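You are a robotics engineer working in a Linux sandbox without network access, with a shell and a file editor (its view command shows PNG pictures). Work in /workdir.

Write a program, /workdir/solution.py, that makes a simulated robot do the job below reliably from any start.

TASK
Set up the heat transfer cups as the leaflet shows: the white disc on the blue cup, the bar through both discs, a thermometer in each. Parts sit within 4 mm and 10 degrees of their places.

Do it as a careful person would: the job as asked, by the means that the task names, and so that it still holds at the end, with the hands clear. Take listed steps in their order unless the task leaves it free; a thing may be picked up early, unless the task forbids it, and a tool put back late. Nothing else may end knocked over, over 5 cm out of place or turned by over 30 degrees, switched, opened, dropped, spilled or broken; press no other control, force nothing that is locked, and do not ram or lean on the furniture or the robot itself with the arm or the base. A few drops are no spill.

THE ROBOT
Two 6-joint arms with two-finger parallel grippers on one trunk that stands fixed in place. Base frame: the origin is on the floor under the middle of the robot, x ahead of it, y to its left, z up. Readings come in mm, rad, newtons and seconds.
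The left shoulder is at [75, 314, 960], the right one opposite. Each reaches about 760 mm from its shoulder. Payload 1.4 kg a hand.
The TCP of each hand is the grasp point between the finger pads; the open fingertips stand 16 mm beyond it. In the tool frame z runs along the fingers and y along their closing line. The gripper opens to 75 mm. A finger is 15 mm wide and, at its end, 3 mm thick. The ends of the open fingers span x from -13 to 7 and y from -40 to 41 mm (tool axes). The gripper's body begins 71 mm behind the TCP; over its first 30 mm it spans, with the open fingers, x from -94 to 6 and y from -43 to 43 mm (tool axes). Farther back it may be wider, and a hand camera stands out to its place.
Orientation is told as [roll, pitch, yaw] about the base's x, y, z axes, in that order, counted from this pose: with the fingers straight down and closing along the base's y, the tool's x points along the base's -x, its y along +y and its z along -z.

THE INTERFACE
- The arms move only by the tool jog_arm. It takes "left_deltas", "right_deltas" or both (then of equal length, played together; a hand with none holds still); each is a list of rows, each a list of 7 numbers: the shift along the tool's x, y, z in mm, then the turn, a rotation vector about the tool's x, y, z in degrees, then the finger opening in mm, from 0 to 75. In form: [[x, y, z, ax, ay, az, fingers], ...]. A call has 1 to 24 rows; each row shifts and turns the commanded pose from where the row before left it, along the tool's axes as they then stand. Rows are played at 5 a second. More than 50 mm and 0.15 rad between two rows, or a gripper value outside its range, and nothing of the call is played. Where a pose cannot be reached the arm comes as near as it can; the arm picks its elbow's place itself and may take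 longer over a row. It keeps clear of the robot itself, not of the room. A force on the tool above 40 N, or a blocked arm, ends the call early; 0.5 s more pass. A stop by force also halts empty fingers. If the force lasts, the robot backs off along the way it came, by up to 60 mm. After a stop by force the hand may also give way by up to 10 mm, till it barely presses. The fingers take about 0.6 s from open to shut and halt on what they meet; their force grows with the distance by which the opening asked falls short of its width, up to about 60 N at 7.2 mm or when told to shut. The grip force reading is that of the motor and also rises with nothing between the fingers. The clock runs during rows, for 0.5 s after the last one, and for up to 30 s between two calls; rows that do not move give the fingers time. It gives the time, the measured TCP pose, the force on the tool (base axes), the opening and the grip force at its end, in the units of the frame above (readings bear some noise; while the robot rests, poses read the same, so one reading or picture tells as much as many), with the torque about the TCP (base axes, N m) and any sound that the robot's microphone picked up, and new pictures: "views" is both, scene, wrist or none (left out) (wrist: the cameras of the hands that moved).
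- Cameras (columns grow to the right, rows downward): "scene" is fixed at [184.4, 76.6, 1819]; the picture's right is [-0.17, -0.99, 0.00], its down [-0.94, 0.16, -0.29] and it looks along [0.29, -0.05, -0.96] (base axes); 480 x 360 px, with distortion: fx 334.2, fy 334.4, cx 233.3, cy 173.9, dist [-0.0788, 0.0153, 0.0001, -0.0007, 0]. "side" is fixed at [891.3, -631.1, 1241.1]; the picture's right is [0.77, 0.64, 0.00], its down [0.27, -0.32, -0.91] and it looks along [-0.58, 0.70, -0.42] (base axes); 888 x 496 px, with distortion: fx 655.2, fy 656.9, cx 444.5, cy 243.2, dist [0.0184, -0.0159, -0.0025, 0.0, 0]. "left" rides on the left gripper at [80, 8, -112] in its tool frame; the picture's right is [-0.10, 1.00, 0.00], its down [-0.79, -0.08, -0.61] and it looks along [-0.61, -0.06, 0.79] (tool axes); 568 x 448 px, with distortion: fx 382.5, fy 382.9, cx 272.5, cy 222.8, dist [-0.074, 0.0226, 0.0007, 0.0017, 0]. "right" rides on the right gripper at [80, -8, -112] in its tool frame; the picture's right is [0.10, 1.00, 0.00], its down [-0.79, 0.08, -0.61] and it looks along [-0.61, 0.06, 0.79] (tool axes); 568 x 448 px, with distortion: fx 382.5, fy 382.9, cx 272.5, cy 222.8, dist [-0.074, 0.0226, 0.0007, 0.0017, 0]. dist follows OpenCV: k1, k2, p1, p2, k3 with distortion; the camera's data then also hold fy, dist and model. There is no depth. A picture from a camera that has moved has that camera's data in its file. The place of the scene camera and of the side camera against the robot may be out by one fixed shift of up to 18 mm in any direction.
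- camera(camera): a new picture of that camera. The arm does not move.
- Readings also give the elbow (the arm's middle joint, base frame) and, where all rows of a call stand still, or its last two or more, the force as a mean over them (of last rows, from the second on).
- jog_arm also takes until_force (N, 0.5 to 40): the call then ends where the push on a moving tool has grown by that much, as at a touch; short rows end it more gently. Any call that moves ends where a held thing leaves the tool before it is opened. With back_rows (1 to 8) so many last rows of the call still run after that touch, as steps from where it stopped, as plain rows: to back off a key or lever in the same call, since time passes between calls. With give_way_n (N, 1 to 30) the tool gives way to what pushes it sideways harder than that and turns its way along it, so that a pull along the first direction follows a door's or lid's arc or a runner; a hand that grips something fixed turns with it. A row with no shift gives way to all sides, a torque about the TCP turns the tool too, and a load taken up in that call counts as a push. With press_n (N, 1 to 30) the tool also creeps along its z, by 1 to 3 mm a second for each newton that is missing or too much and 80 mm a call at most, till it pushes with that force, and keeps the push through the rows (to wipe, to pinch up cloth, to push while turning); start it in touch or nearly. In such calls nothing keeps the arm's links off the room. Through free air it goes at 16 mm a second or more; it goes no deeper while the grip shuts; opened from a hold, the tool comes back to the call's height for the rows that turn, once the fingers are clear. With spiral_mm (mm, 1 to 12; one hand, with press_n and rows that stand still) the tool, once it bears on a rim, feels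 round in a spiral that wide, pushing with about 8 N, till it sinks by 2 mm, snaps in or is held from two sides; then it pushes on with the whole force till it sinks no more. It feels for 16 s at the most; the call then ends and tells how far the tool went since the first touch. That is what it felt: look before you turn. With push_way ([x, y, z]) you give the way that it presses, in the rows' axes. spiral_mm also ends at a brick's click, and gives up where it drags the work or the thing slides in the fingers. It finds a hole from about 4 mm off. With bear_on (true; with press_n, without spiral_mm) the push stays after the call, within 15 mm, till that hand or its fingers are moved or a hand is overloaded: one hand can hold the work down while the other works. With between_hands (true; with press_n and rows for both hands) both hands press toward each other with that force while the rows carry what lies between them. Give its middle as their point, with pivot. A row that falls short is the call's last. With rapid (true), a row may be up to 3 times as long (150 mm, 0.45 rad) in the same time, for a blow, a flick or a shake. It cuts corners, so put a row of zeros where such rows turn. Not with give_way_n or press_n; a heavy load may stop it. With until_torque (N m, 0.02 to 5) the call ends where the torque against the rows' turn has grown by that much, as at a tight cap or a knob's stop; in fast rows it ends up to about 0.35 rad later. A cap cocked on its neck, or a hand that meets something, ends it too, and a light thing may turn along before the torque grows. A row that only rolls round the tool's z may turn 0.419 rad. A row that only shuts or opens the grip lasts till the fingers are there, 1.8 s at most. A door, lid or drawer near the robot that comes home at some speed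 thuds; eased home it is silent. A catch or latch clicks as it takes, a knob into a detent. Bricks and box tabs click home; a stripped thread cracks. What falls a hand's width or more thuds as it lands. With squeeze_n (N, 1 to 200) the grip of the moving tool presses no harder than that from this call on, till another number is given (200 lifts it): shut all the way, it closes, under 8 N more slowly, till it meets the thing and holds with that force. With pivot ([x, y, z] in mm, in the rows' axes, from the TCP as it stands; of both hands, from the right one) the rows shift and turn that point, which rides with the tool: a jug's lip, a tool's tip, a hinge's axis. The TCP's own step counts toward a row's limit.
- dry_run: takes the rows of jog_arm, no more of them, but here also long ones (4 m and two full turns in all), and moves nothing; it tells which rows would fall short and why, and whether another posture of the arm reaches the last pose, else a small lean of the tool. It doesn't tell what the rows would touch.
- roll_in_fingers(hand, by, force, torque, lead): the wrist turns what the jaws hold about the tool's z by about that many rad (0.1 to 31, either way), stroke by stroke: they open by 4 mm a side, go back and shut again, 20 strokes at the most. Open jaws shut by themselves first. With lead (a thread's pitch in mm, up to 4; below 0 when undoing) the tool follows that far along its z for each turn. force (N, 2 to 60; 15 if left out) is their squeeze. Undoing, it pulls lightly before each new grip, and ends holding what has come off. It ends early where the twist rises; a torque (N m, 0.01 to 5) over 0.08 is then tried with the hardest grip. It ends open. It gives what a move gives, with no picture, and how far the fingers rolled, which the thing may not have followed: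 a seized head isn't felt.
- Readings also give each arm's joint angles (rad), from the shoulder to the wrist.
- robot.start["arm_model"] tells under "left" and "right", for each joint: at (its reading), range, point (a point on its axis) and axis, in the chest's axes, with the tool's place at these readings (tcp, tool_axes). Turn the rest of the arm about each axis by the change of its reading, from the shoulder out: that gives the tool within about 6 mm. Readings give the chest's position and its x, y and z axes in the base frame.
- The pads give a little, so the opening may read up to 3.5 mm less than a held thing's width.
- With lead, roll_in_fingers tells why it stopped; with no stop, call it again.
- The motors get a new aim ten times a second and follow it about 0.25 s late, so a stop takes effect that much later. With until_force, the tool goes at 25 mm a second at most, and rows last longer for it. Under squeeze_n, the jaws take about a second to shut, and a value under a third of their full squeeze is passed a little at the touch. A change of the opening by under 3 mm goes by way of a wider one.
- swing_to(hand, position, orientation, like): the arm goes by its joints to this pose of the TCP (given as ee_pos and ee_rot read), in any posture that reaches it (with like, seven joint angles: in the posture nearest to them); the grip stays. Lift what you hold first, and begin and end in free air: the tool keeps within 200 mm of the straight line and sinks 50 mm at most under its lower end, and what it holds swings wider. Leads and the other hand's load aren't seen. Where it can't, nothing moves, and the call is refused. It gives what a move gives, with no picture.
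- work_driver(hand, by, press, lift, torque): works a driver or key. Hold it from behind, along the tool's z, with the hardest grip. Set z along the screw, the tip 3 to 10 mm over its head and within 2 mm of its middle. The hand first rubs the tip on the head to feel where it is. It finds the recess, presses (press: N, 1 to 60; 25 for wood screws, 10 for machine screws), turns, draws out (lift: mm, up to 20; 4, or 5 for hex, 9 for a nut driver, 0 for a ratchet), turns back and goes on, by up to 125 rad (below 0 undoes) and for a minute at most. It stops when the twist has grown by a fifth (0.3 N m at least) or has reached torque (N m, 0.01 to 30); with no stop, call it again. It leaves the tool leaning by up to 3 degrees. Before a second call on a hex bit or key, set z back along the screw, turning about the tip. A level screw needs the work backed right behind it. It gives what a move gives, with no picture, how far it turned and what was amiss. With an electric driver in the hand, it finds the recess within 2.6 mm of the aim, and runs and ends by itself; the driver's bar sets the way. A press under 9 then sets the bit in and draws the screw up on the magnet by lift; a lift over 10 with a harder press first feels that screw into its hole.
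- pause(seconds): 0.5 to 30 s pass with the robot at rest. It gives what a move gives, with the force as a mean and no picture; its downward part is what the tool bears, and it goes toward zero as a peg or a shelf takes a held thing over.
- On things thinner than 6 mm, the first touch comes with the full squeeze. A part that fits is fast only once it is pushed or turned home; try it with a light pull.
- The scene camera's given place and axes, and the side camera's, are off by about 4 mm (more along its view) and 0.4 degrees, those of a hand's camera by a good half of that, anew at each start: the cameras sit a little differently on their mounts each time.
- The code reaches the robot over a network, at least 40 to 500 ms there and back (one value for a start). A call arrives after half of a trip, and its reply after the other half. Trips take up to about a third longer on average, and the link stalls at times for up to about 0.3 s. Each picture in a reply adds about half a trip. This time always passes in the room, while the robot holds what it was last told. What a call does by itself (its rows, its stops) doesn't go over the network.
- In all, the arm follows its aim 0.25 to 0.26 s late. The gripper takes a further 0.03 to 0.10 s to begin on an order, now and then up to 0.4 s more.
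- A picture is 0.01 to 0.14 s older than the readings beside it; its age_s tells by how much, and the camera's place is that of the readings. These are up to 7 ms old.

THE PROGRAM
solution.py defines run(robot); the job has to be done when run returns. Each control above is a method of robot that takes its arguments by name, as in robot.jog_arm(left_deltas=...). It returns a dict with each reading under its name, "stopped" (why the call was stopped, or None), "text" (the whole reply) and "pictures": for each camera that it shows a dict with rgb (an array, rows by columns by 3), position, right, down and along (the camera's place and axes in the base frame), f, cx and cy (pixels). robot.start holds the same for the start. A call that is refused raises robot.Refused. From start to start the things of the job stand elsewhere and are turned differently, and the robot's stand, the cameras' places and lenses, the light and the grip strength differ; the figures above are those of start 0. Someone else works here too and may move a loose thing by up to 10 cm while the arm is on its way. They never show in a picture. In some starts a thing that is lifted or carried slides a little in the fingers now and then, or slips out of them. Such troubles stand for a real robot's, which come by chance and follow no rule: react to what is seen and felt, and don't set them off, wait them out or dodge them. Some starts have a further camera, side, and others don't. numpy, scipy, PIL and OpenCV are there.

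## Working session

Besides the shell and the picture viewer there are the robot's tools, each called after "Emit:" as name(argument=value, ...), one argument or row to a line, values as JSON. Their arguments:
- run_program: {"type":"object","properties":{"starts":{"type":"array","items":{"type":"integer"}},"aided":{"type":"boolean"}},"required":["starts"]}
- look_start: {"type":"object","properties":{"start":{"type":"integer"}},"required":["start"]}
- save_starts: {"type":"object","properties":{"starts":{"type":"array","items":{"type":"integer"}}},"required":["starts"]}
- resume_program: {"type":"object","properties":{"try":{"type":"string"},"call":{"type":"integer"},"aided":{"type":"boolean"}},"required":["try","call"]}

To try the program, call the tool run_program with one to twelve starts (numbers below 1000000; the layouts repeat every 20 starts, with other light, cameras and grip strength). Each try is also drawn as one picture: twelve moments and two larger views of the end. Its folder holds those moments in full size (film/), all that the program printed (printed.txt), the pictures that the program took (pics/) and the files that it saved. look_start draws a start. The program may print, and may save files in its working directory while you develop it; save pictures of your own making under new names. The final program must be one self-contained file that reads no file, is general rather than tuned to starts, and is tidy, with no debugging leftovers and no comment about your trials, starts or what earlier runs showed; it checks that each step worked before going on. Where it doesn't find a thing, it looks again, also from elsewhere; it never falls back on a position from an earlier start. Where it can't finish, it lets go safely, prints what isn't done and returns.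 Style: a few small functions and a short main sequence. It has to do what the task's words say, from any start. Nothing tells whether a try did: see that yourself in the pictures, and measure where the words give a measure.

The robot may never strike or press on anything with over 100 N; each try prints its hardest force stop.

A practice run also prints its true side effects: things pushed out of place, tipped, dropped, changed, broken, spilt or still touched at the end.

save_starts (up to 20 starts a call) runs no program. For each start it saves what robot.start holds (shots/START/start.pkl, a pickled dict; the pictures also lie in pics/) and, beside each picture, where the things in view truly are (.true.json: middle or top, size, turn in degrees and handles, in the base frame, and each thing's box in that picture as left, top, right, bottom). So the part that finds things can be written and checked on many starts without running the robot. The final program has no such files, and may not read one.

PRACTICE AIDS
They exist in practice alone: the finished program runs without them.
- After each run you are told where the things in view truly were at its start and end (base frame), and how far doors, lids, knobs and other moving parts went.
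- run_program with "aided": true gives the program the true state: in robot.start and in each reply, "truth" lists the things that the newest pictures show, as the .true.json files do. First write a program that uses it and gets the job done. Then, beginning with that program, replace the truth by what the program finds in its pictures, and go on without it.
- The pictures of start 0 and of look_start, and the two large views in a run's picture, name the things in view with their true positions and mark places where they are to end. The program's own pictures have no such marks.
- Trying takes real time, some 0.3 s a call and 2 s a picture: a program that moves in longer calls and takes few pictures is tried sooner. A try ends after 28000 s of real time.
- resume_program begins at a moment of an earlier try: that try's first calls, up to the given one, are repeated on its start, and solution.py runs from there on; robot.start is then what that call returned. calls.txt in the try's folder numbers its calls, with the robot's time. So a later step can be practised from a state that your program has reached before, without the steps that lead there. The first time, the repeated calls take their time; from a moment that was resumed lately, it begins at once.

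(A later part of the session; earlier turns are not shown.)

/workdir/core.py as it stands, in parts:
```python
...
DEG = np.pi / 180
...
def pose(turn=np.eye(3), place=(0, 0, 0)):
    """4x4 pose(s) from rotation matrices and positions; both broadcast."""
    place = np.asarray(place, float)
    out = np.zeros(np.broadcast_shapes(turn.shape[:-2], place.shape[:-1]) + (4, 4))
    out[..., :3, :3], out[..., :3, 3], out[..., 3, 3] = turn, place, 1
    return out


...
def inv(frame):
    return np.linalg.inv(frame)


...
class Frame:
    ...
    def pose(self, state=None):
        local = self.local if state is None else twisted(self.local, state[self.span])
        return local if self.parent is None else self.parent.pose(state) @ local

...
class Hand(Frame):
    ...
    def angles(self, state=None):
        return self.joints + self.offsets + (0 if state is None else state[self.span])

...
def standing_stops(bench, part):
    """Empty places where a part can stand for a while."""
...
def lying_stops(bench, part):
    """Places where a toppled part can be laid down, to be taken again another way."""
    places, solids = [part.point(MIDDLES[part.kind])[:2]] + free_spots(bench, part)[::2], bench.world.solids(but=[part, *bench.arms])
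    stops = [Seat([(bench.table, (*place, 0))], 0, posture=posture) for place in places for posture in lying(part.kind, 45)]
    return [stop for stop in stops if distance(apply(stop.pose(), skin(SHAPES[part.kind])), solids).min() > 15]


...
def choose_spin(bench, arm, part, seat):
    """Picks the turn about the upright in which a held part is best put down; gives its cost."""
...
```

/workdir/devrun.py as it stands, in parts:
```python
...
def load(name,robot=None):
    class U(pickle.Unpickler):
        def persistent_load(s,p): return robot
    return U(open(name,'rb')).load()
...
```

View /workdir/runs/018_start85/film.png

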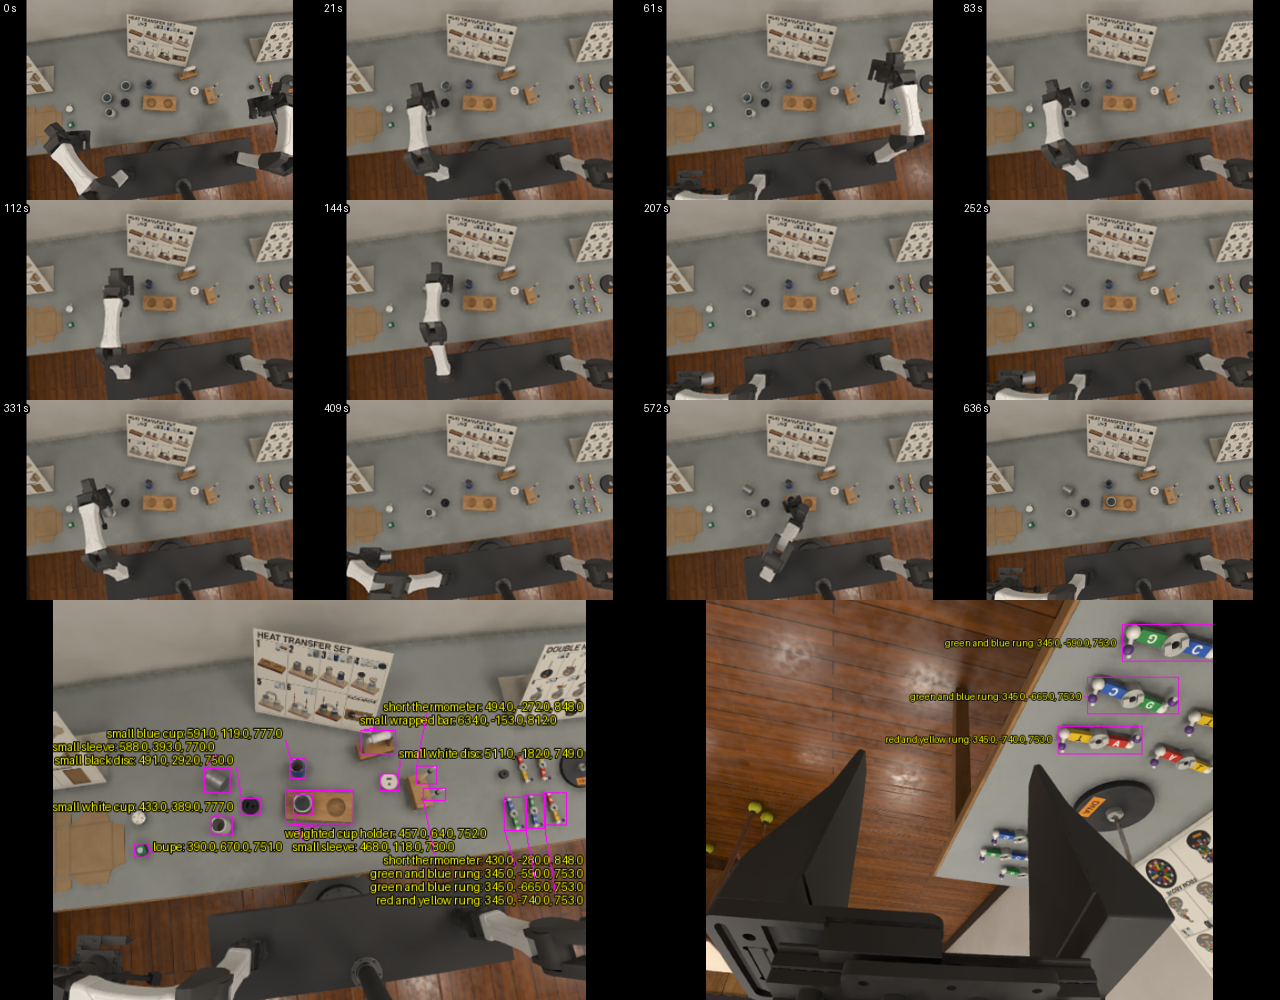

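```bash
cd /workdir && sed -n 60,82p runs/018_start85/log.txt | cut -c1-260; cat src/f_survey.py
```

```text
pic 34 c103 t369 left 
pic 35 c106 t383 right 
pic 36 c106 t383 right 
pic  slot black disc 0 0.85/0.58
pic 37 c111 t399 left [0.75 s1] bli 0.90/78 | [0.75 s0] bli 0.90/78 | [0.77 s0] sle 0.88/106 | [0.80 s1] whc 0.98/66
  seek sleeve 0 [588.  400.8 770. ] az 0 tilt 0; 0 [588.  400.8 770. ] az 0 tilt 90; 0 [588.  400.8 778. ] az 0 tilt 0;
   truth [([479.0, 336.0, 894.0], 121.0, 48), ([588.0, 393.0, 770.0], 142.0, 90)]
pic 38 c111 t399 left 
pic 39 c114 t409 left [0.78 s0] sle 0.89/107
  seek sleeve 0 [206.4 787.2 770. ] az 0 tilt 0; 0 [206.4 787.2 770. ] az 0 tilt 90; 0 [206.4 787.2 778. ] az 0 tilt 0;
   truth [([205.0, 651.0, 879.0], 180.0, 51), ([588.0, 393.0, 770.0], 142.0, 90)]
pic 40 c114 t409 left 
pic  slot black disc 0 1.00/0.71
pic 41 c117 t420 left [0.73 s1] bli 0.85/97 | [0.74 s0] bli 0.85/97 | [0.62 s2] sle 0.72/105 | [0.86 s3] whc 0.95/161
  seek sleeve 0 [588.  400.8 770. ] az 0 tilt 0; 0 [588.  400.8 770. ] az 0 tilt 90; 0 [588.  400.8 778. ] az 0 tilt 0;
   truth [([484.0, 450.0, 889.0], 60.0, 49), ([588.0, 393.0, 770.0], 142.0, 90)]
pic 42 c117 t420 left 
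pic 43 c120 t430 left [0.83 s1] sle 0.95/107
  seek sleeve 0 [206.4 787.2 770. ] az 0 tilt 0; 0 [206.4 787.2 770. ] az 0 tilt 90; 0 [206.4 787.2 778. ] az 0 tilt 0;
   truth [([105.0, 719.0, 877.0], 120.0, 50), ([588.0, 393.0, 770.0], 142.0, 90)]
pic 44 c120 t430 left 
pic  slot black disc 6 0.95/0.82
pic 45 c123 t441 left [0.80 s1] hol 0.95/83 | NO[0.52 s2] blc 0.92/20 | [0.71 s4] bli 0.87/76 | [0.73 s0] bli 0.88/77 | [0.75 s0] sle 0.85/107 | [0.66 s4] whc 0.99/32


# ---------------------------------------------------------------- finding things by colour

def ring(radius, height, count=12):
    return radius * circle(Z, count + 0.5, 2 * np.pi) + height * Z


def patch(xs, ys, height):
    return np.array([(x, y, height) for x in xs for y in ys], float)


def border(half_x, half_y, height):
    return np.vstack([patch(np.linspace(-0.8, 0.8, 5) * half_x, (-half_y, half_y), height),
                      patch((-half_x, half_x), np.linspace(-0.7, 0.7, 4) * half_y, height)])


def leaflet_face(xs, shares):
    return np.array([(x, -96 + 190 * share, 265 * share) for x in xs for share in shares])


# Ranges of log brightness and of log red over blue, both against the table top.
TONES = {"table": (-0.4, 0.18, -0.12, 0.15), "wood": (-0.45, 0.5, 0.6, 1.3), "white": (0.3, 2, -0.15, 0.3),
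         "black": (-5, -0.85, -0.35, 0.3), "blue": (-1.2, 0.2, -4, -0.45), "rim": (0.1, 1, -0.35, -0.02),
         "pale": (0.15, 2, -0.02, 0.3), "shade": (-1.6, -0.3, -0.4, 0.3), "dim": (-1.6, 0, -0.6, 0.3)}
# For each kind: the turn after which it looks the same again, and groups of points with their tone.
COLOURS = {
    "leaflet": (2 * np.pi, [(leaflet_face(np.linspace(-195, 195, 9), (0.03, 0.45, 0.85)), "white"),
                            (leaflet_face((-203, 203), np.linspace(0.1, 0.95, 6)), "white"),
                            (patch(np.linspace(-200, 200, 9), [-112], 0), "table"),
                            (leaflet_face((-226, 226), np.linspace(0.05, 0.6, 5)), "table")]),
    "holder": (np.pi, [(border(102, 40, 25), "wood"), (patch((-12, 0, 12), (-20, 20), 25), "wood"), (border(124, 62, 10), "table")]),
    "stand": (np.pi, [(border(56, 22, 30), "wood"), (patch((-22, -11, 0, 11, 22), (-5, 5), 125), "white"),
                      (border(76, 42, 15), "table")]),
    "block": (np.pi, [(border(22, 49, 45), "wood"), (patch([0], (-12, 0, 12), 45), "wood"), (border(46, 73, 25), "table")]),
    "blue cup": (0, [(ring(23, 70), "blue"), (ring(19, 25), "blue"), (ring(8, 75), "dim"), (ring(46, 40), "table")]),
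    "white disc": (0, [(ring(22, 20), "white"), (ring(40, 15), "table")]),
    "black disc": (0, [(ring(22, 20), "black"), (ring(8, 20), "black"), (ring(42, 15), "table")]),
    "sleeve": (0, [(ring(27.5, 60), "rim"), (ring(15, 60), "shade"), (ring(48, 35), "table")]),
    "white cup": (0, [(ring(22.5, 75), "pale"), (ring(9, 75), "dim"), (ring(46, 40), "table")]),
}
ENOUGH = {"blue cup": 0.7, "sleeve": 1.09, "white cup": 1.05, "white disc": 1.1}
CELL = 2.5
AREA = np.arange(40, 1100, CELL), np.arange(-800, 850, CELL)


class Plan:
    """A picture seen as maps of the table top, one for each height and tone."""

    def __init__(self, picture):
        self.picture, self.layers, self.maps = picture, {}, {}
        rgb = np.log(cv2.GaussianBlur(picture.rgb, (0, 0), 0.5) + 6)
        self.tones = np.dstack([rgb.mean(2), rgb[..., 0] - rgb[..., 2]])
        self.tones[picture.covered] = np.nan
        middle = self.layer(0)[70:260, 150:500].reshape(-1, 2)
        counts, *bins = np.histogram2d(*middle[np.isfinite(middle[:, 0])].T, (np.arange(4, 5.6, 0.04), np.arange(-0.5, 0.5, 0.02)))
        peak = np.unravel_index(cv2.GaussianBlur(counts, (0, 0), 1.5).argmax(), counts.shape)
        self.table = np.array([edges[i:i + 2].mean() for edges, i in zip(bins, peak)], np.float32)

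    def layer(self, height):
        if height not in self.layers:
            grid = np.stack(np.broadcast_arrays(AREA[0][::4, None], AREA[1][::4], TABLE + height), -1)
            pixels = self.picture.project(apply(inv(self.picture.camera.pose()), grid)).astype(np.float32)
            pixels = cv2.warpAffine(pixels, 4.0 * np.eye(2, 3), (len(AREA[1]), len(AREA[0])), borderMode=cv2.BORDER_REPLICATE)
            self.layers[height] = cv2.remap(self.tones, pixels, None, cv2.INTER_LINEAR, borderValue=(np.nan,) * 4)
        return self.layers[height]

    def tone_map(self, tone, height):
        if (tone, height) not in self.maps:
            values, limits = np.moveaxis(self.layer(height) - self.table, 2, 0), np.reshape(TONES[tone], (2, 2)).tolist()
            outside = sum(((v - v.clip(*limit)) / soft) ** 2 for v, limit, soft in zip(values, limits, (0.12, 0.08)))
            self.maps[tone, height] = np.pad(np.nan_to_num(np.exp(-outside), nan=0.35), 120, constant_values=0.35)
        return self.maps[tone, height]

    def scores(self, groups, turn):
        rows, columns, total = len(AREA[0]), len(AREA[1]), 1.0
        for points, tone in groups:
            cells = np.round(points @ turn.T / (CELL, CELL, 5)).astype(int) + (120, 120, 0)
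            fit = sum(self.tone_map(tone, 5 * z)[x:x + rows, y:y + columns] for x, y, z in cells) / len(cells)
            total = total * (0.1 + 0.9 * fit)
        return total ** (1 / len(groups))

    def candidates(self, kind, count=5):
        """The best places for a kind of thing, as (score, pose)."""
        period, groups = COLOURS[kind]
        yaws = np.arange(0, period or 0.01, 6 * DEG)
        best, which = 0.0, 0
        for i, yaw in enumerate(yaws):
            score = self.scores(groups, about(Z, yaw))
            best, which = np.maximum(best, score), np.where(score > best, i, which)
        found = []
        for _ in range(count):
            x, y = np.unravel_index(best.argmax(), best.shape)
            found.append((best[x, y], upright(AREA[0][x], AREA[1][y], TABLE, yaws[which[x, y]])))
            best[max(x - 18, 0):x + 19, max(y - 18, 0):y + 19] = 0
        return found


NOWHERE = upright(0, 0, -3000)


def spot(world, picture, thing):
    """Looks for a thing all over a picture, by its colours and then its edges."""
    sigma, trials = standing(60, 10 if COLOURS[thing.kind][0] else 0), []
    former = thing.local
    world.settle(thing, None, former, sigma)
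    others = world.solids()
    for score, place in Plan(picture).candidates(thing.kind):
        if score > 0.45 and distance(place[:3, 3] + 10 * Z, others) > 15:
            thing.local = place = place @ upright(0, 0, 0, np.pi * (COLOURS[thing.kind][0] == np.pi and place[:, 0] @ former[:, 0] < 0))
            match = Match(world, picture, world.family(thing)).refine((4, 3, 2, 2))
            trials.append((score + 0.6 * match.worth(), place, match))
            dev("trial", thing, score, match)
    score, place, match = max(trials, key=lambda trial: trial[0], default=(0, NOWHERE, None))
    found = score > ENOUGH.get(thing.kind, 1.0)
    thing.local = place if found else former
    if found:
        world.accept(match)
        world.loosen(thing, sigma / 25)
        picture.cover(thing.solids())
    return found


# ---------------------------------------------------------------- finding what has fallen

# How a part lies on the table: its turn, and the height of its middle.
LYING = {"sleeve": (about(Y, 90 * DEG), 30.05), "white cup": (about(Y, 90 * DEG), 24.6), "blue cup": (about(Y, 90 * DEG), 24.6),
         "bar": (about(Y, 87.4 * DEG) @ about(Z, 90 * DEG), 10.2), "thermometer": (about(Y, 88.9 * DEG), 5.4)}


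def has_toppled(place):
    return tilt_of(place) > 45 * DEG


def lying(kind, step):
    """The poses of a part that lies at the origin, for headings step degrees apart."""
    turn, height = LYING[kind]
    return upright(0, 0, height, np.arange(0, 360, step) * DEG) @ pose(turn) @ pose(place=-MIDDLES[kind])


def end_over_end(kind):
    return pose(about(Y, np.pi), 2 * MIDDLES[kind])


def grown(mask, pixels):
    return cv2.dilate(np.uint8(mask), np.ones((2 * pixels + 1,) * 2))


def odd_places(picture, former):
    """The places on the table at which something has turned up since a former picture; the largest come first."""
    bare = cv2.medianBlur(np.uint8(picture.rgb), 45)
    now, *others = (np.log(cv2.GaussianBlur(np.float32(rgb), (0, 0), 0.7) + 10) for rgb in (picture.rgb, former, bare))
    change = np.min([np.abs(now - other - np.median(now - other, axis=(0, 1))).max(2) for other in others], axis=0)
    odd = (change > 0.13) & (grown(picture.covered, 2) == 0)
    count, labels, _, middles = cv2.connectedComponentsWithStats(grown(odd, 3))
    sizes, eye, rays = np.bincount(labels[odd], change[odd], count), picture.camera.point(), picture.rays(middles)
    places = (eye + rays * (TABLE + 15 - eye[2]) / rays[:, 2:])[:, :2]
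    return [places[i] for i in np.argsort(-sizes) if sizes[i] > 2 and 170 < places[i, 0] < 950][:4]


def seek(world, picture, part, place):
    """Fits a part near a place by its edges alone: standing, lying or leaning on something; tells whether it is there."""
    def trial(start, sigma):
        world.settle(part, None, start, sigma, level_axes(part.kind, start))
        match = world.search(picture, [part])
        return match.evidence(), part.pose(match.state)

    starts = upright(*place, TABLE) @ [np.eye(4), *lying(part.kind, 15)]
    flat = sorted((trial(start, standing(35, 7)) for start in starts), key=lambda fit: -fit[0])
    leaning = max((trial(shifted(start, 8 * Z), spread(12, 11)) for _, start in 2 * flat[:4]), key=lambda fit: fit[0])
    leans = leaning[0] > max(1.15 * flat[0][0] + 8, 24)
    evidence, start = leaning if leans else flat[0]
    dev("seek", part, flat, leaning)
    world.settle(part, None, start, spread(8, 5) if leans else standing(5, 3), level_axes(part.kind, start))
    free = distance(apply(start, skin(SHAPES[part.kind])), world.solids(but=[part])).min() > -8
    if evidence > 18 and free and world.see(picture, [part]):
        return True
    part.local = NOWHERE
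    return False


def face_mouth(world, picture, cup):
    """Turns the model of a cup or sleeve the right way round by the end that is in view; tells whether one is."""
    def turn_over():
        world.turn(cup, end_over_end(cup.kind))

    if (inv(cup.pose()) @ picture.camera.pose())[2, 3] < MIDDLES[cup.kind][2]:
        turn_over()
    match = Match(world, picture, [cup]).refine((3, 2))
    edges = match.visible_edges(2.0)[0]
    edges = edges[np.hypot(edges[:, 0], edges[:, 1]) < LYING[cup.kind][1] - 1]
    if len(edges) < 35:
        return False
    merit = picture.trace(*match.outline([edges]), edges[:, 9:], 2)[1]
    dev("mouth", cup.kind, len(edges), merit.mean(), merit.mean())
    if merit.mean() < 0.6:
        turn_over()
    return True
```

```bash
cd /workdir && sed -n 1,40p src/c_parts.py | tail -22; cat src/d_vision.py src/e_world.py
```

```text
    bend = Box((18.5, -8, -3.5), (23.5, 8, 3.5), ANY, caps=())
    side = [Box((LEG - 2.5, -8, 0), (LEG + 2.5, 8, 97.7), ANY, caps=(-Z,))]
    side += [Placed(bend, pose(about(Y, -angle * DEG), (LEG - 21, 0, 97.7))) for angle in (10, 30, 50)]
    wrapping = Tube(-30 * X, 30 * X, 13.3, ANY, ((ANY, ANY), (ANY, ANY)), 0.8)
    return ([Placed(piece, upright(0, 0, 0, yaw)) for piece in side for yaw in (0, np.pi)]
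            + [Placed(wrapping, pose(np.diag([1, 1, 0.74]), 118.7 * Z))])


SHAPES = {
    "holder": [Box((-110, -48.15, 2.7), (110, 48.15, 24), WOOD, LIGHT)] + [Mouth(well, 30.75, 2) for well in WELLS],
    "sleeve": [Tube(0 * Z, 60 * Z, 30.05, ANY, ((None, ANY), (ANY, None, LIGHT))), Mouth(60 * Z, 25.6, 0)],
    "white cup": [Tube(0 * Z, 75 * Z, 24.6, LIGHT, ((None, LIGHT), (ANY, None, ANY)), 0.15), Mouth(75 * Z, 21.1, 0.8)],
    "blue cup": [Tube(0 * Z, 75 * Z, 24.6, BLUE, ((None, BLUE), (BLUE,)), 0.15), Mouth(75 * Z, 22.2, 0, WOOD)],
    "white disc": disc_shape(LIGHT, LIGHT),
    "black disc": disc_shape(DARK, None),
    "bar": bar_shape(),
    "thermometer": [Tube(10 * Z, 199 * Z, 3.65, ANY, ((), (ANY, ANY))), Tube(0 * Z, 10 * Z, 2.5, WOOD, ((WOOD, WOOD), ())),
                    Tube(151 * Z, 161 * Z, 7.3, DARK, ((DARK, DARK), (DARK, DARK)))],
    "stand": [Box((-62, -28, 0), (62, 28, 29.6), WOOD, LIGHT)],
    "block": [Box((-28, -55, 0), (28, 55, 44.7), WOOD, LIGHT)],
    "leaflet": [Sheet([(-210, -96, 2), (210, -96, 2), (210, 94, 265), (-210, 94, 265)], LIGHT)],
}


def solids_of(parts):
    return np.array([convex(part.corners) for part in parts if part.corners is not None])


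def moved_solids(frame, solids):
    return solids @ inv(frame)


FINGER = np.array([(x, y, z) for x, thick, z in ((9, 4, 17), (-13, 4, 17), (11, 27, -56), (11, 27, -71), (-94, 12, -56), (-94, 12, -71))
                   for y in (-1, thick)], float)
FINGER_SOLIDS = [convex(FINGER * (1, sign, 1)) for sign in (1, -1)]
PALM_SOLIDS = solids_of([Box((-96, -52, -101), (10, 52, -62)), Tube((-44, 0, -200), (-44, 0, -100), 34)])


def hand_solids(opening):
    fingers = [moved_solids(pose(place=sign * opening / 2 * Y), solid) for sign, solid in zip((1, -1), FINGER_SOLIDS)]
    return np.concatenate([fingers, PALM_SOLIDS])


def hidden(points, eyes, solids):
    """Which points lie in or behind one of the solids, seen from the eye or eyes."""
    points, eyes = np.broadcast_arrays(points, eyes)
    ends, starts = (np.c_[a.reshape(-1, 3), np.ones(a.size // 3)].T for a in (points, eyes))
    out = np.zeros(ends.shape[1], bool)
    for solid in solids + (0, 0, 0, 0.6):
        near, far = solid @ starts, solid @ ends
        maybe = ~((near > 0) & (far > 0)).any(0)
        if maybe.any():
            near, slope = near[:, maybe], (far - near)[:, maybe] + 1e-9
            out[maybe] |= np.where(slope < 0, -near / slope, 0).max(0) < np.where(slope > 0, -near / slope, 1).min(0).clip(max=1)
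    return out.reshape(points.shape[:-1])


# ---------------------------------------------------------------- pictures

PAD = 200


def camera_pose(data):
    axes = np.array([data["right"], data["down"], data["along"]]).T
    return pose(Rotation.from_matrix(axes).as_matrix(), data["position"])


class Picture:
    """One camera picture with its lens and its brightness and colour gradients."""

    def __init__(self, data, camera):
        self.rgb, self.camera = np.asarray(data["rgb"], np.float32), camera
        self.size = np.array(self.rgb.shape[1::-1])
        self.focal = np.array([data["f"], data.get("fy", data["f"])])
        self.centre = np.array([data["cx"], data["cy"]])
        self.dist = np.array(data.get("dist", np.zeros(5)))
        smooth = cv2.GaussianBlur(self.rgb, (0, 0), 0.9)
        tone = smooth / np.median(smooth, axis=(0, 1)) * np.median(smooth)
        layers = smooth.mean(2), 0.6 * (tone[..., 0] - tone[..., 2])
        self.slopes = np.dstack([cv2.Sobel(a, cv2.CV_32F, 1 - k, k) / 8 for a in layers for k in (0, 1)])
        self.noise = 0.6 + 1.5 * np.median(np.linalg.norm(self.slopes, axis=2))
        self.covered = np.zeros(self.size[::-1], bool)
        self.maps = {}

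    def project(self, points):
        """Pixels of points given in the camera's frame."""
        x, y = np.moveaxis(np.clip(points[..., :2] / np.maximum(points[..., 2:], 1), -1.3, 1.3), -1, 0)
        k1, k2, p1, p2, k3 = self.dist
        r2 = x * x + y * y
        gain = 1 + r2 * (k1 + r2 * (k2 + r2 * k3)) + 2 * p1 * y + 2 * p2 * x
        return np.stack([x * gain + p2 * r2, y * gain + p1 * r2], -1) * self.focal + self.centre

    def inside(self, pixels, border=3):
        return ((pixels > border) & (pixels < self.size - 1 - border)).all(-1)

    def outline(self, edges):
        """Pixels and inward normals of edges given in the camera's frame."""
        pixels = self.project(edges[:, :3])
        along, inward = (self.project(edges[:, :3] + 0.1 * edges[:, k:k + 3]) - pixels for k in (3, 6))
        normals = unit(along[:, ::-1] * (1, -1))
        return pixels, normals * np.sign((normals * inward).sum(1, keepdims=True) + 1e-12)

    def rays(self, pixels):
        """The lines of sight through pixels, in the base's axes."""
        rays = (pixels - self.centre) / self.focal
        rays *= 1 - self.dist[0] * (rays ** 2).sum(1, keepdims=True)
        return np.c_[rays, np.ones(len(rays))] @ self.camera.pose()[:3, :3].T

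    def cover(self, solids):
        """Notes the pixels that are filled by these solids."""
        rows, columns = np.mgrid[2:self.size[1]:4, 2:self.size[0]:4]
        eye = self.camera.point()
        mask = hidden(eye + 2000 * self.rays(np.c_[columns.ravel(), rows.ravel()]), eye, solids).reshape(rows.shape)
        self.covered |= cv2.resize(mask.astype(np.uint8), tuple(self.size), interpolation=cv2.INTER_NEAREST) > 0

    def colours(self, points):
        """The colours at those of these points that are in view."""
        pixels = self.project(apply(inv(self.camera.pose()), points))
        columns, rows = np.round(pixels[self.inside(pixels)]).astype(int).T
        return self.rgb[rows, columns][~self.covered[rows, columns]]

    def response(self, slopes, normals, looks):
        """Edge strength across the normals, and its merit from 0 to 1."""
        across = slopes[..., ::2] * normals[..., :1] + slopes[..., 1::2] * normals[..., 1:]
        power, signed = slopes[..., ::2] ** 2 + slopes[..., 1::2] ** 2, looks.any(-1)
        strength = np.where(signed, (across * looks).sum(-1), np.linalg.norm(across, axis=-1))
        power = np.where(signed, (power * looks ** 2).sum(-1), power.sum(-1))
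        return strength, (strength.clip(0) ** 2 / (power + 1e-6)) ** 3 * power / (power + self.noise ** 2)

    def trace(self, pixels, normals, looks, reach):
        """For each point, the offset along its normal to the likeliest edge, and that edge's merit."""
        steps = np.arange(-reach - 0.5, reach + 0.6, 0.5)
        spots = pixels[:, None] + steps[:, None] * normals[:, None]
        tangents = normals[:, None, ::-1] * (1, -1)
        slopes = sum(cv2.remap(self.slopes, (spots + t * tangents).astype(np.float32), None, cv2.INTER_CUBIC)
                     for t in (-1.5, 0, 1.5)) / 3
        strength, merit = self.response(slopes, normals[:, None], looks[:, None])
        before, here, after = strength[:, :-2], strength[:, 1:-1], strength[:, 2:]
        offsets = steps[1:-1] + (0.25 * (before - after) / np.minimum(before - 2 * here + after, -1e-6)).clip(-0.5, 0.5)
        merit = np.where((here >= before) & (here > after), merit[:, 1:-1], 0)
        liking = merit * np.abs(here) ** 0.3 * np.exp(-(steps[1:-1] / reach) ** 2)
        best = np.arange(len(pixels)), liking.argmax(1)
        return offsets[best], merit[best]

    def merit_map(self, look, sector):
        """Half-size map of nearby edges with this look and direction, with a wide neutral border."""
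        if (look, sector) not in self.maps:
            normal = np.array([np.cos(sector * np.pi / 8), np.sin(sector * np.pi / 8)], np.float32)
            merit = self.response(self.slopes[::2, ::2], normal, np.array(look, np.float32))[1]
            merit = cv2.GaussianBlur(cv2.dilate(merit, np.ones((2, 2))), (0, 0), 0.9)
            merit -= 0.7 * cv2.blur(merit, (15, 15))
            merit[self.covered[::2, ::2]] = 0.15
            self.maps[look, sector] = np.pad(merit, PAD, constant_values=0.15)
        return self.maps[look, sector]

    def shift_scores(self, pixels, normals, looks, reach):
        """The outline's mean merit for every shift of up to twice reach pixels, in steps of two."""
        sectors = np.round(np.arctan2(normals[:, 1], normals[:, 0]) * 8 / np.pi).astype(int) % 16
        cells = np.clip(np.round(pixels / 2 + 0.5), reach - PAD, self.size // 2 + PAD - reach - 1).astype(int) + PAD
        return sum(self.merit_map(tuple(look), sector)[y - reach:y + reach + 1, x - reach:x + reach + 1]
                   for (x, y), sector, look in zip(cells, sectors, looks)) / len(cells)


# ---------------------------------------------------------------- the estimate

class Frame:
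    """A pose relative to a parent frame; its six unknown corrections are part of one Kalman state."""

    def __init__(self, world, parent, local, sigma, kind=None):
        self.parent, self.local, self.kind = parent, local, kind
        self.span = slice(len(world.cov), len(world.cov) + 6)
        world.cov = np.pad(world.cov, (0, 6))
        world.frames.append(self)
        world.loosen(self, sigma)

    def pose(self, state=None):
        local = self.local if state is None else twisted(self.local, state[self.span])
        return local if self.parent is None else self.parent.pose(state) @ local

    def twists(self, state):
        """How the frame's base-frame twist depends on the state."""
        out = np.zeros((6, len(state))) if self.parent is None else self.parent.twists(state)
        out[:, self.span] = adjoint(self.pose(state))
        return out

    def correct(self, state):
        self.local = twisted(self.local, state[self.span])

    def solids(self, state=None):
        return moved_solids(self.pose(state), SOLIDS[self.kind])

    def root(self):
        return self.parent.root() if self.parent is not None and self.parent.kind else self

    def point(self, local=(0, 0, 0)):
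        return apply(self.pose(), np.array([local], float))[0]


class Hand(Frame):
    """A hand; in place of a local pose it has the offsets of its arm's joint readings."""

    def __init__(self, world, side, sigma):
        super().__init__(world, None, np.zeros(6), sigma)
        self.side, self.joints, self.opening = side, np.zeros(6), 75.0

    @property
    def offsets(self):
        return self.local

    def angles(self, state=None):
        return self.joints + self.offsets + (0 if state is None else state[self.span])

    def pose(self, state=None):
        return forward(self.side, self.angles(state))

    def twists(self, state):
        out = np.zeros((6, len(state)))
        out[:, self.span] = joint_twists(self.side, self.angles(state))
        return out

    def correct(self, state):
        self.local = self.local + state[self.span]

    def solids(self, state=None):
        return arm_solids(self.side, self.angles(state), self.opening)


SOLIDS = {kind: solids_of(parts) for kind, parts in SHAPES.items()}
MIDDLES = {kind: parts[0].corners.mean(0) * Z for kind, parts in SHAPES.items()}
HEIGHTS = {kind: max(part.corners[:, 2].max() for part in parts if part.corners is not None) for kind, parts in SHAPES.items()}
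WOODEN = ("holder", "stand", "block")
PIXEL_NOISE = 0.8


def level_axes(kind, place):
    """The base's axes at the middle of a thing with this pose, in its own frame."""
    return pose(place[:3, :3].T, MIDDLES[kind])


def split_like(rows, parts):
    return np.split(rows, np.cumsum([len(part) for part in parts])[:-1])


class Match:
    """The edges of some things fitted to a picture; each thing may stray a little from the state, as models are not exact."""

    def __init__(self, world, picture, things, state=None):
        self.world, self.picture, self.things = world, picture, list(things)
        self.state = np.zeros(len(world.cov)) if state is None else state
        self.strays, self.surprise = np.zeros((len(things), 6)), 0.0
        self.scores, self.counts = np.zeros((2, len(things)))
        self.relate()
        self.leeway = block_diag(*map(self.stray_doubt, self.things, self.relatives))

    def relate(self):
        camera, places = self.picture.camera, [thing.pose(self.state) for thing in self.things]
        view, twists = inv(camera.pose(self.state)), camera.twists(self.state)
        self.relatives = [twisted(view @ place, stray) for place, stray in zip(places, self.strays)]
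        self.link = np.vstack([adjoint(inv(place)) @ (thing.twists(self.state) - twists) for thing, place in zip(self.things, places)])

    def stray_doubt(self, thing, relative):
        """Distance shows less well than bearing; least of all how a thin tube leans toward the camera of its own hand."""
        middle = MIDDLES[thing.kind]
        root = np.c_[adjoint(pose(place=middle)) * spread(0.15, 0.25), np.r_[0.004 * (inv(relative)[:3, 3] - middle), 0, 0, 0]]
        if thing.kind == "thermometer" and thing.parent is not None and thing.parent is self.picture.camera.parent:
            root = np.c_[root, adjoint(inv(thing.local))[:, 4] * 6 * DEG]
        return root @ root.T

    def prior(self):
        return self.link @ self.world.cov @ self.link.T + self.leeway

    def visible_edges(self, spacing=4.0, past_hand=False):
        """For each thing, the edges that the camera can see, in the thing's frame."""
        hand, edges = self.picture.camera.parent, []
        solids = [self.world.solids([hand, *self.things], self.state) @ self.picture.camera.pose(self.state)]
        if hand is not None and not past_hand:
            solids.append(hand_solids(hand.opening) @ self.picture.camera.local)
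        for thing, relative in zip(self.things, self.relatives):
            eye = inv(relative)[:3, 3]
            step = spacing * np.linalg.norm(eye - MIDDLES[thing.kind]) / self.picture.focal[0]
            edges.append(np.vstack([rows for part in SHAPES[thing.kind] for rows in part.edges(eye, step)]))
            solids.append(moved_solids(relative, SOLIDS[thing.kind]))
        points = np.vstack([apply(relative, rows[:, :3]) for relative, rows in zip(self.relatives, edges)])
        shown = (points[:, 2] > 30) & self.picture.inside(self.picture.project(points), -60 if past_hand else 3)
        shown[shown] = ~hidden(points[shown], np.zeros(3), np.concatenate(solids))
        return [rows[keep] for rows, keep in zip(edges, split_like(shown, edges))]

    def outline(self, edges, twists=None):
        relatives = self.relatives if twists is None else map(twisted, self.relatives, twists.reshape(-1, 6))
        return self.picture.outline(np.vstack([moved_edges(relative, rows) for relative, rows in zip(relatives, edges)]))

    def sensitivity(self, edges, pixels, normals):
        """Pixels moved along the normals for each part of each thing's twist."""
        moves = [self.outline(edges, np.tile(0.1 * axis, len(edges)))[0] - pixels for axis in np.eye(6)[:3]]
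        rates = 10 * np.stack([(move * normals).sum(1) for move in moves], 1)
        rates = np.hstack([rates, np.cross(np.vstack(edges)[:, :3], rates)])
        return block_diag(*split_like(rates, edges))

    def swelling(self, edges):
        """Pixels by which the edges may lie off because a glass tube seems thinner or thicker than it is."""
        return np.vstack([(thing.kind == "thermometer") * np.abs(rows[:, 5:6]) * np.c_[np.ones(len(rows)), rows[:, 2] / 100 - 1]
                          for thing, rows in zip(self.things, edges)])

    def solve(self, edges, pixels, normals, offsets, weights, scale):
        """One robust Gauss-Newton step against the prior."""
        rates, swelling, prior = self.sensitivity(edges, pixels, normals), self.swelling(edges), self.prior()
        wanted, misses = offsets + rates @ (self.link @ self.state + self.strays.ravel()), offsets
        for _ in range(4):
            trust = weights / (1 + (misses / scale) ** 2) ** 2
            swollen = np.linalg.solve(swelling.T * trust @ swelling + np.eye(2), swelling.T * trust)
            weighted = rates.T * trust - rates.T * trust @ swelling @ swollen
            self.information = weighted @ rates
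            pull = np.linalg.solve(np.eye(len(prior)) + self.information @ prior, weighted @ wanted)
            misses = wanted - rates @ prior @ pull
            misses -= swelling @ (swollen @ misses)
        self.state, self.strays = self.world.cov @ self.link.T @ pull, (self.leeway @ pull).reshape(-1, 6)
        self.surprise = pull @ prior @ pull
        self.relate()

    def refine(self, reaches=(5, 4, 3, 2, 2)):
        for reach in reaches:
            edges = self.visible_edges()
            self.counts, self.scores = np.array([len(rows) for rows in edges]), np.zeros(len(edges))
            if self.counts.sum() < 12:
                break
            pixels, normals = self.outline(edges)
            offsets, merit = self.picture.trace(pixels, normals, np.vstack(edges)[:, 9:], reach)
            self.scores = np.array([part.sum() for part in split_like(merit / (1 + (offsets / 1.2) ** 4), edges)])
            dev("fit", self, edges, pixels, normals, offsets, merit)
            self.solve(edges, pixels, normals, offsets, merit / PIXEL_NOISE ** 2, 0.6 * reach)
        return self

    def guesses(self, rng):
        """The best few fits among poses drawn from the prior and shifted over the picture."""
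        edges = self.visible_edges(6.0, past_hand=True)
        count = sum(map(len, edges))
        if count < 8:
            return []
        edges = [rows[::count // 130 + 1] for rows in edges]
        draws = rng.multivariate_normal(np.zeros(len(self.link)), self.prior(), 40, method="eigh") * np.r_[0, np.full(39, 1.3)][:, None]
        outlines = [self.outline(edges, draw) for draw in draws]
        middles = np.array([pixels.mean(0) for pixels, _ in outlines])
        if np.std([pixels for pixels, _ in outlines], axis=0).max() < 1.8:
            return []
        scatter = np.cov((middles - middles[0]).T) + 9 * np.eye(2)
        reach = int(np.clip(1.5 * np.sqrt(scatter.diagonal().max()), 4, PAD / 2 - 1))
        grid = 2.0 * np.moveaxis(np.mgrid[-reach:reach + 1, -reach:reach + 1][::-1], 0, -1)
        penalty = 0.01 * ((grid @ inv(scatter)) * grid).sum(-1)
        scores = np.array([self.picture.shift_scores(pixels - middle + middles[0], normals, np.vstack(edges)[:, 9:], reach)
                           for (pixels, normals), middle in zip(outlines, middles)]) - penalty
        found = []
        for _ in range(4):
            best, row, column = np.unravel_index(scores.argmax(), scores.shape)
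            scores[:, max(row - 2, 0):row + 3, max(column - 2, 0):column + 3] = -1
            target = outlines[best][0] - middles[best] + middles[0] + grid[row, column]
            guess = Match(self.world, self.picture, self.things)
            for _ in range(2):
                pixels, normals = guess.outline(edges)
                guess.solve(edges, pixels, normals, ((target - pixels) * normals).sum(1), 0.3, 1e4)
            found.append(guess.refine())
        return found

    def worth(self):
        return self.scores.sum() / (self.counts.sum() + 15) - 0.004 * self.surprise / len(self.things) ** 0.5

    def evidence(self):
        """Like worth, but it also counts how many edges are explained."""
        return self.scores.sum() - 0.35 * self.counts.sum() - 0.5 * self.surprise

    def seen(self):
        """The things that fit, if the whole does."""
        fits = self.scores > 4.3 + self.counts * [0.52 if thing.kind in WOODEN else 0.36 for thing in self.things]
        return [thing for thing, fit in zip(self.things, fits) if fit and self.worth() > 0.33 and self.counts.sum() > 25]


class World:
    """Where hands, cameras and things are, with one covariance for all of them."""

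    def __init__(self):
        self.frames, self.cov = [], np.zeros((0, 0))
        self.rng = np.random.default_rng(0)

    def solids(self, but=(), state=None):
        frames = [frame for frame in self.frames if (frame.kind or isinstance(frame, Hand)) and frame not in but]
        return np.concatenate([STAND_SOLIDS] + [frame.solids(state) for frame in frames])

    def loosen(self, frame, sigma, axes=np.eye(4)):
        """Adds doubt to a frame's pose; sigma holds in the given axes of that frame."""
        root = adjoint(axes) * sigma
        self.cov[frame.span, frame.span] += root @ root.T

    def settle(self, frame, parent, place, sigma, axes=np.eye(4)):
        """Gives a frame a new parent and pose and forgets what was known of it."""
        frame.parent, frame.local = parent, place if parent is None else inv(parent.pose()) @ place
        self.cov[frame.span], self.cov[:, frame.span] = 0, 0
        self.loosen(frame, sigma, axes)

    def turn(self, frame, change):
        """Changes a frame's pose in its own axes, keeping what is known of it."""
        frame.local = frame.local @ change
        self.cov[frame.span] = adjoint(inv(change)) @ self.cov[frame.span]
        self.cov[:, frame.span] = self.cov[:, frame.span] @ adjoint(inv(change)).T

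    def doubt(self, frame, other, point):
        """How unsure it is where a frame lies sideways against another, at a point of the other."""
        state = np.zeros(len(self.cov))
        link = adjoint(pose(place=-other.point(point)))[:2] @ (frame.twists(state) - other.twists(state))
        return np.sqrt(np.linalg.eigvalsh(link @ self.cov @ link.T).max())

    def memory(self):
        return self.cov.copy(), [frame.local for frame in self.frames]

    def recall(self, memory):
        self.cov = memory[0].copy()
        for frame, local in zip(self.frames, memory[1]):
            frame.local = local

    def family(self, root):
        return [frame for frame in self.frames if frame.kind and frame.root() is root]

    def search(self, picture, things):
        start = Match(self, picture, things)
        return max(start.guesses(self.rng) + [start.refine()], key=Match.worth)

    def best_match(self, picture, things):
        """Fits things where they are expected or, if that is clearly better, as slid in the fingers or over the table."""
        match, cov, root = self.search(picture, things), self.cov.copy(), things[0]
        if root.root() is root and match.counts.sum() > 40 and (match.worth() < 0.55 or match.surprise > 20):
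            if root.parent:
                self.loosen(root, spread((5, 0.5, 5), (1, 10, 5)), inv(root.local))
            else:
                self.loosen(root, standing(20, 10), level_axes(root.kind, root.pose()))
            other = self.search(picture, things)
            if other.seen() and other.worth() > max(0.45, match.worth() + 0.08):
                dev("slid", root.kind, round(match.worth(), 2), round(other.worth(), 2), other.state[root.span] / spread(1, 1))
                return other
            self.cov = cov
        return match

    def accept(self, match):
        cross = self.cov @ match.link.T
        gain = np.linalg.solve(np.eye(len(match.link)) + match.information @ match.prior(), match.information)
        self.cov = self.cov - cross @ gain @ cross.T
        self.cov = (self.cov + self.cov.T) / 2
        for frame in self.frames:
            frame.correct(match.state)
        dev("match", match)

    def see(self, picture, things):
        """Fits things to a picture as one group, then those that are left over singly; gives those that fit."""
        match = self.best_match(picture, things)
        seen = match.seen()
        dev("miss" if not seen else "hit", match)
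        if seen:
            self.accept(match if seen == things else Match(self, picture, seen, match.state).refine((2, 2)))
        return seen + [thing for thing in things if len(things) > 1 and thing not in seen and self.see(picture, [thing])]
```

```bash
cd /workdir && cat > /tmp/a.py <<'E'
import sys; sys.path.insert(0,'/workdir')
import os; os.chdir('/tmp')
import devrun
from core import *
np.set_printoptions(precision=2,suppress=True,linewidth=170)
b=devrun.load('/workdir/runs/018_start88/fail.pkl')
arm=b.arms[0]; part=arm.load
print(part.pose(),inv(part.local),arm.angles()/DEG)
for s in standing_stops(b,part): print(s.pose()[:3,3],choose_spin(b,arm,part,s))
b2,steps,i,c=devrun.load('/workdir/runs/018_start88/step1.pkl')
for s in lying_stops(b,part)[:30]: print(s.pose()[:3,3],s.pose()[:3,2],choose_spin(b,arm,part,s))
E
python /tmp/a.py; sed -n '/STEP 1/,$p' runs/018_start88/log.txt | cut -c1-220
```

```text
[[  0.     0.62  -0.79 318.67]
 [  0.    -0.79  -0.62 375.6 ]
 [ -1.    -0.    -0.   846.62]
 [  0.     0.     0.     1.  ]] [[ 0.29 -0.31  0.91 -1.79]
 [-0.08 -0.95 -0.29  0.72]
 [ 0.95  0.01 -0.3  53.58]
 [ 0.    0.    0.    1.  ]] [ -1.19   1.79 135.21  40.05  24.98 -36.65]
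[388.53  40.46 740.  ] inf
[405.37  98.92 740.  ] inf
[ 524.07 -204.63  740.  ] inf
[229.61 240.93 740.  ] inf
[276.32 266.58 740.  ] inf
[364.01 296.97 740.  ] inf
[265.08 357.06 770.05] [1. 0. 0.] inf
[273.87 335.84 770.05] [0.71 0.71 0.  ] inf
[295.08 327.06 770.05] [0. 1. 0.] 4.591488356616627
[316.3  335.84 770.05] [-0.71  0.71  0.  ] 1.610660288616126
[325.08 357.06 770.05] [-1.  0.  0.] inf
[316.3  378.27 770.05] [-0.71 -0.71  0.  ] 1.8895521108562296
[295.08 387.06 770.05] [-0. -1.  0.] 2.32262288371744
[273.87 378.27 770.05] [ 0.71 -0.71  0.  ] inf
[359.58  39.14 770.05] [1. 0. 0.] inf
[368.36  17.93 770.05] [0.71 0.71 0.  ] 3.6012346044948234
[389.58   9.14 770.05] [0. 1. 0.] 0.840924342400294
[410.79  17.93 770.05] [-0.71  0.71  0.  ] 0.010619139248539309
[419.58  39.14 770.05] [-1.  0.  0.] 0.47876705532968333
[410.79  60.35 770.05] [-0.71 -0.71  0.  ] 2.454781021904762
[389.58  69.14 770.05] [-0. -1.  0.] inf
[368.36  60.35 770.05] [ 0.71 -0.71  0.  ] inf
[223.5  203.24 770.05] [1. 0. 0.] inf
[232.28 182.02 770.05] [0.71 0.71 0.  ] 5.870986906059154
[253.5  173.24 770.05] [0. 1. 0.] 2.2885221083444636
[274.71 182.02 770.05] [-0.71  0.71  0.  ] inf
[283.5  203.24 770.05] [-1.  0.  0.] inf
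[274.71 224.45 770.05] [-0.71 -0.71  0.  ] inf
[253.5  233.24 770.05] [-0. -1.  0.] inf
[232.28 224.45 770.05] [ 0.71 -0.71  0.  ] inf
[200.3  245.2  770.05] [1. 0. 0.] inf
[209.09 223.98 770.05] [0.71 0.71 0.  ] 13.949958269544931
[230.3  215.2  770.05] [0. 1. 0.] 4.601241349884594
[251.52 223.98 770.05] [-0.71  0.71  0.  ] inf
[260.3  245.2  770.05] [-1.  0.  0.] inf
[251.52 266.41 770.05] [-0.71 -0.71  0.  ] inf
=== STEP 1 after call 96 t 300 real 297
pic  slot black disc 0 1.00/0.64
  missing sleeve
pic 26 c102 t327 left [0.82 s2] bli 0.95/99 | [0.83 s0] bli 0.95/99 | NO[0.02 s0] sle 0.02/177
pic 27 c105 t339 scene 
pic  slot black disc 0 1.00/0.73
pic 28 c108 t349 left [0.87 s4] hol 0.92/235,sle 0.91/99 | [0.79 s0] bli 0.93/83 | [0.79 s0] bli 0.93/83
pic 29 c108 t349 left 
pic 30 c113 t370 right [0.71 s1] sta 0.90/82,bar 0.56/25 | [0.80 s3] blo 0.91/88,the 0.85/48,the 0.82/72 | [0.62 s1] blc 0.74/80 | NO[0.56 s1] whi 0.97/21
pic 31 c113 t370 right 
pic  slot black disc 0 1.00/0.68
pic 32 c118 t393 left [0.67 s1] sta 0.94/37 | [0.82 s2] bli 0.96/90 | [0.83 s0] bli 0.96/90 | [0.81 s3] whc 0.94/104
pic 33 c118 t393 left 
pic 34 c120 t401 left [0.78 s3] sta 0.89/124,bar 0.77/66 | [0.60 s5] blc 0.80/52 | [0.88 s3] whc 0.97/157
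pic 35 c120 t401 left 
pic 36 c123 t412 left [0.86 s7] hol 0.95/195,sle 0.82/24
pic 37 c123 t412 left 
pic 38 c128 t430 right 
pic 39 c128 t430 right 
pic 40 c133 t448 left [0.84 s3] hol 0.86/134,sle 0.93/129
pic 41 c133 t448 left 
pic  slot white disc 228 0.98/0.64
pic 42 c138 t466 right [0.79 s0] blo 0.91/148,the 0.78/105,the 0.77/129 | [0.68 s3] blc 0.79/106 | [0.59 s2] whi 0.68/106 | [0.84 s0] whi 0.96/105
pic 43 c138 t466 right 
pic 44 c142 t483 left [0.85 s3] hol 0.90/187,sle 0.90/110
pic 45 c142 t483 left 
pic  slot white disc 6 0.97/0.66
pic 46 c145 t495 right [0.74 s0] whi 0.96/50 | [0.74 s0] whi 0.96/51
pic 47 c145 t495 right 
pic  slot black disc 0 1.00/0.74
pic 48 c150 t511 left [0.87 s2] hol 0.95/182,sle 0.84/34 | [0.76 s0] bli 0.90/80 | [0.76 s0] bli 0.90/80
  seek sleeve 53 [295.  355.7 770. ] az -141 tilt 90; 11 [299.1 359.  770.1] az 39 tilt 90; 58 [295.8 355.6 768.8] az -141 tilt 89;
   truth [([484.0, 397.0, 780.0], -143.0, 0), ([303.0, 353.0, 770.0], 129.0, 90)]
pic 49 c150 t511 left [0.70 s3] sle 0.79/126
pic 50 c152 t525 left [0.84 s1] hol 0.93/145 | [0.71 s3] sle 0.77/214
  mouth sleeve 125 0.9032706923721074 0.9032706923721074
pic 51 c154 t532 left [0.84 s3] hol 0.92/148,sle 0.89/26 | [0.62 s6] sle 0.71/154
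PLAN sleeve [318.4 374.6 769.8] yaw -140 left pitch 72 cost 16.3 RELAY
pic 52 c158 t545 left [0.74 s2] sle 0.79/262
  grip c162 opening 59.1 force 31.4 point [-3.6 -0.7  2.5]
pic 53 c164 t560 left [0.71 s1] sle 0.76/301
TROUBLE c164 the sleeve cannot be brought to its place @ ['deliver:1822']
TROUBLE c165 the sleeve cannot be brought to its place @ ['deliver:1822']
TROUBLE c166 the sleeve cannot be brought to its place @ ['set_aside:1839', 'deliver:1822']
TROUBLE c167 the sleeve cannot be brought to its place @ ['set_aside:1839', 'deliver:1822']
Traceback (most recent call last):
  File "/workdir/devrun.py", line 86, in run
    S['step']=i; fit_part(bench,*steps[i])
                 ~~~~~~~~^^^^^^^^^^^^^^^^^
  File "/workdir/core.py", line 1899, in fit_part
    set_aside(bench, part.parent)
    ~~~~~~~~~^^^^^^^^^^^^^^^^^^^^
  File "/workdir/core.py", line 1839, in set_aside
    deliver(bench, arm, part, stops[0])
    ~~~~~~~^^^^^^^^^^^^^^^^^^^^^^^^^^^^
  File "/workdir/core.py", line 1822, in deliver
    raise Trouble("the %s cannot be brought to its place" % part.kind)
core.Trouble: the sleeve cannot be brought to its place

TROUBLE c167 the sleeve cannot be brought to its place @ ['set_aside:1839', 'deliver:1822']
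```

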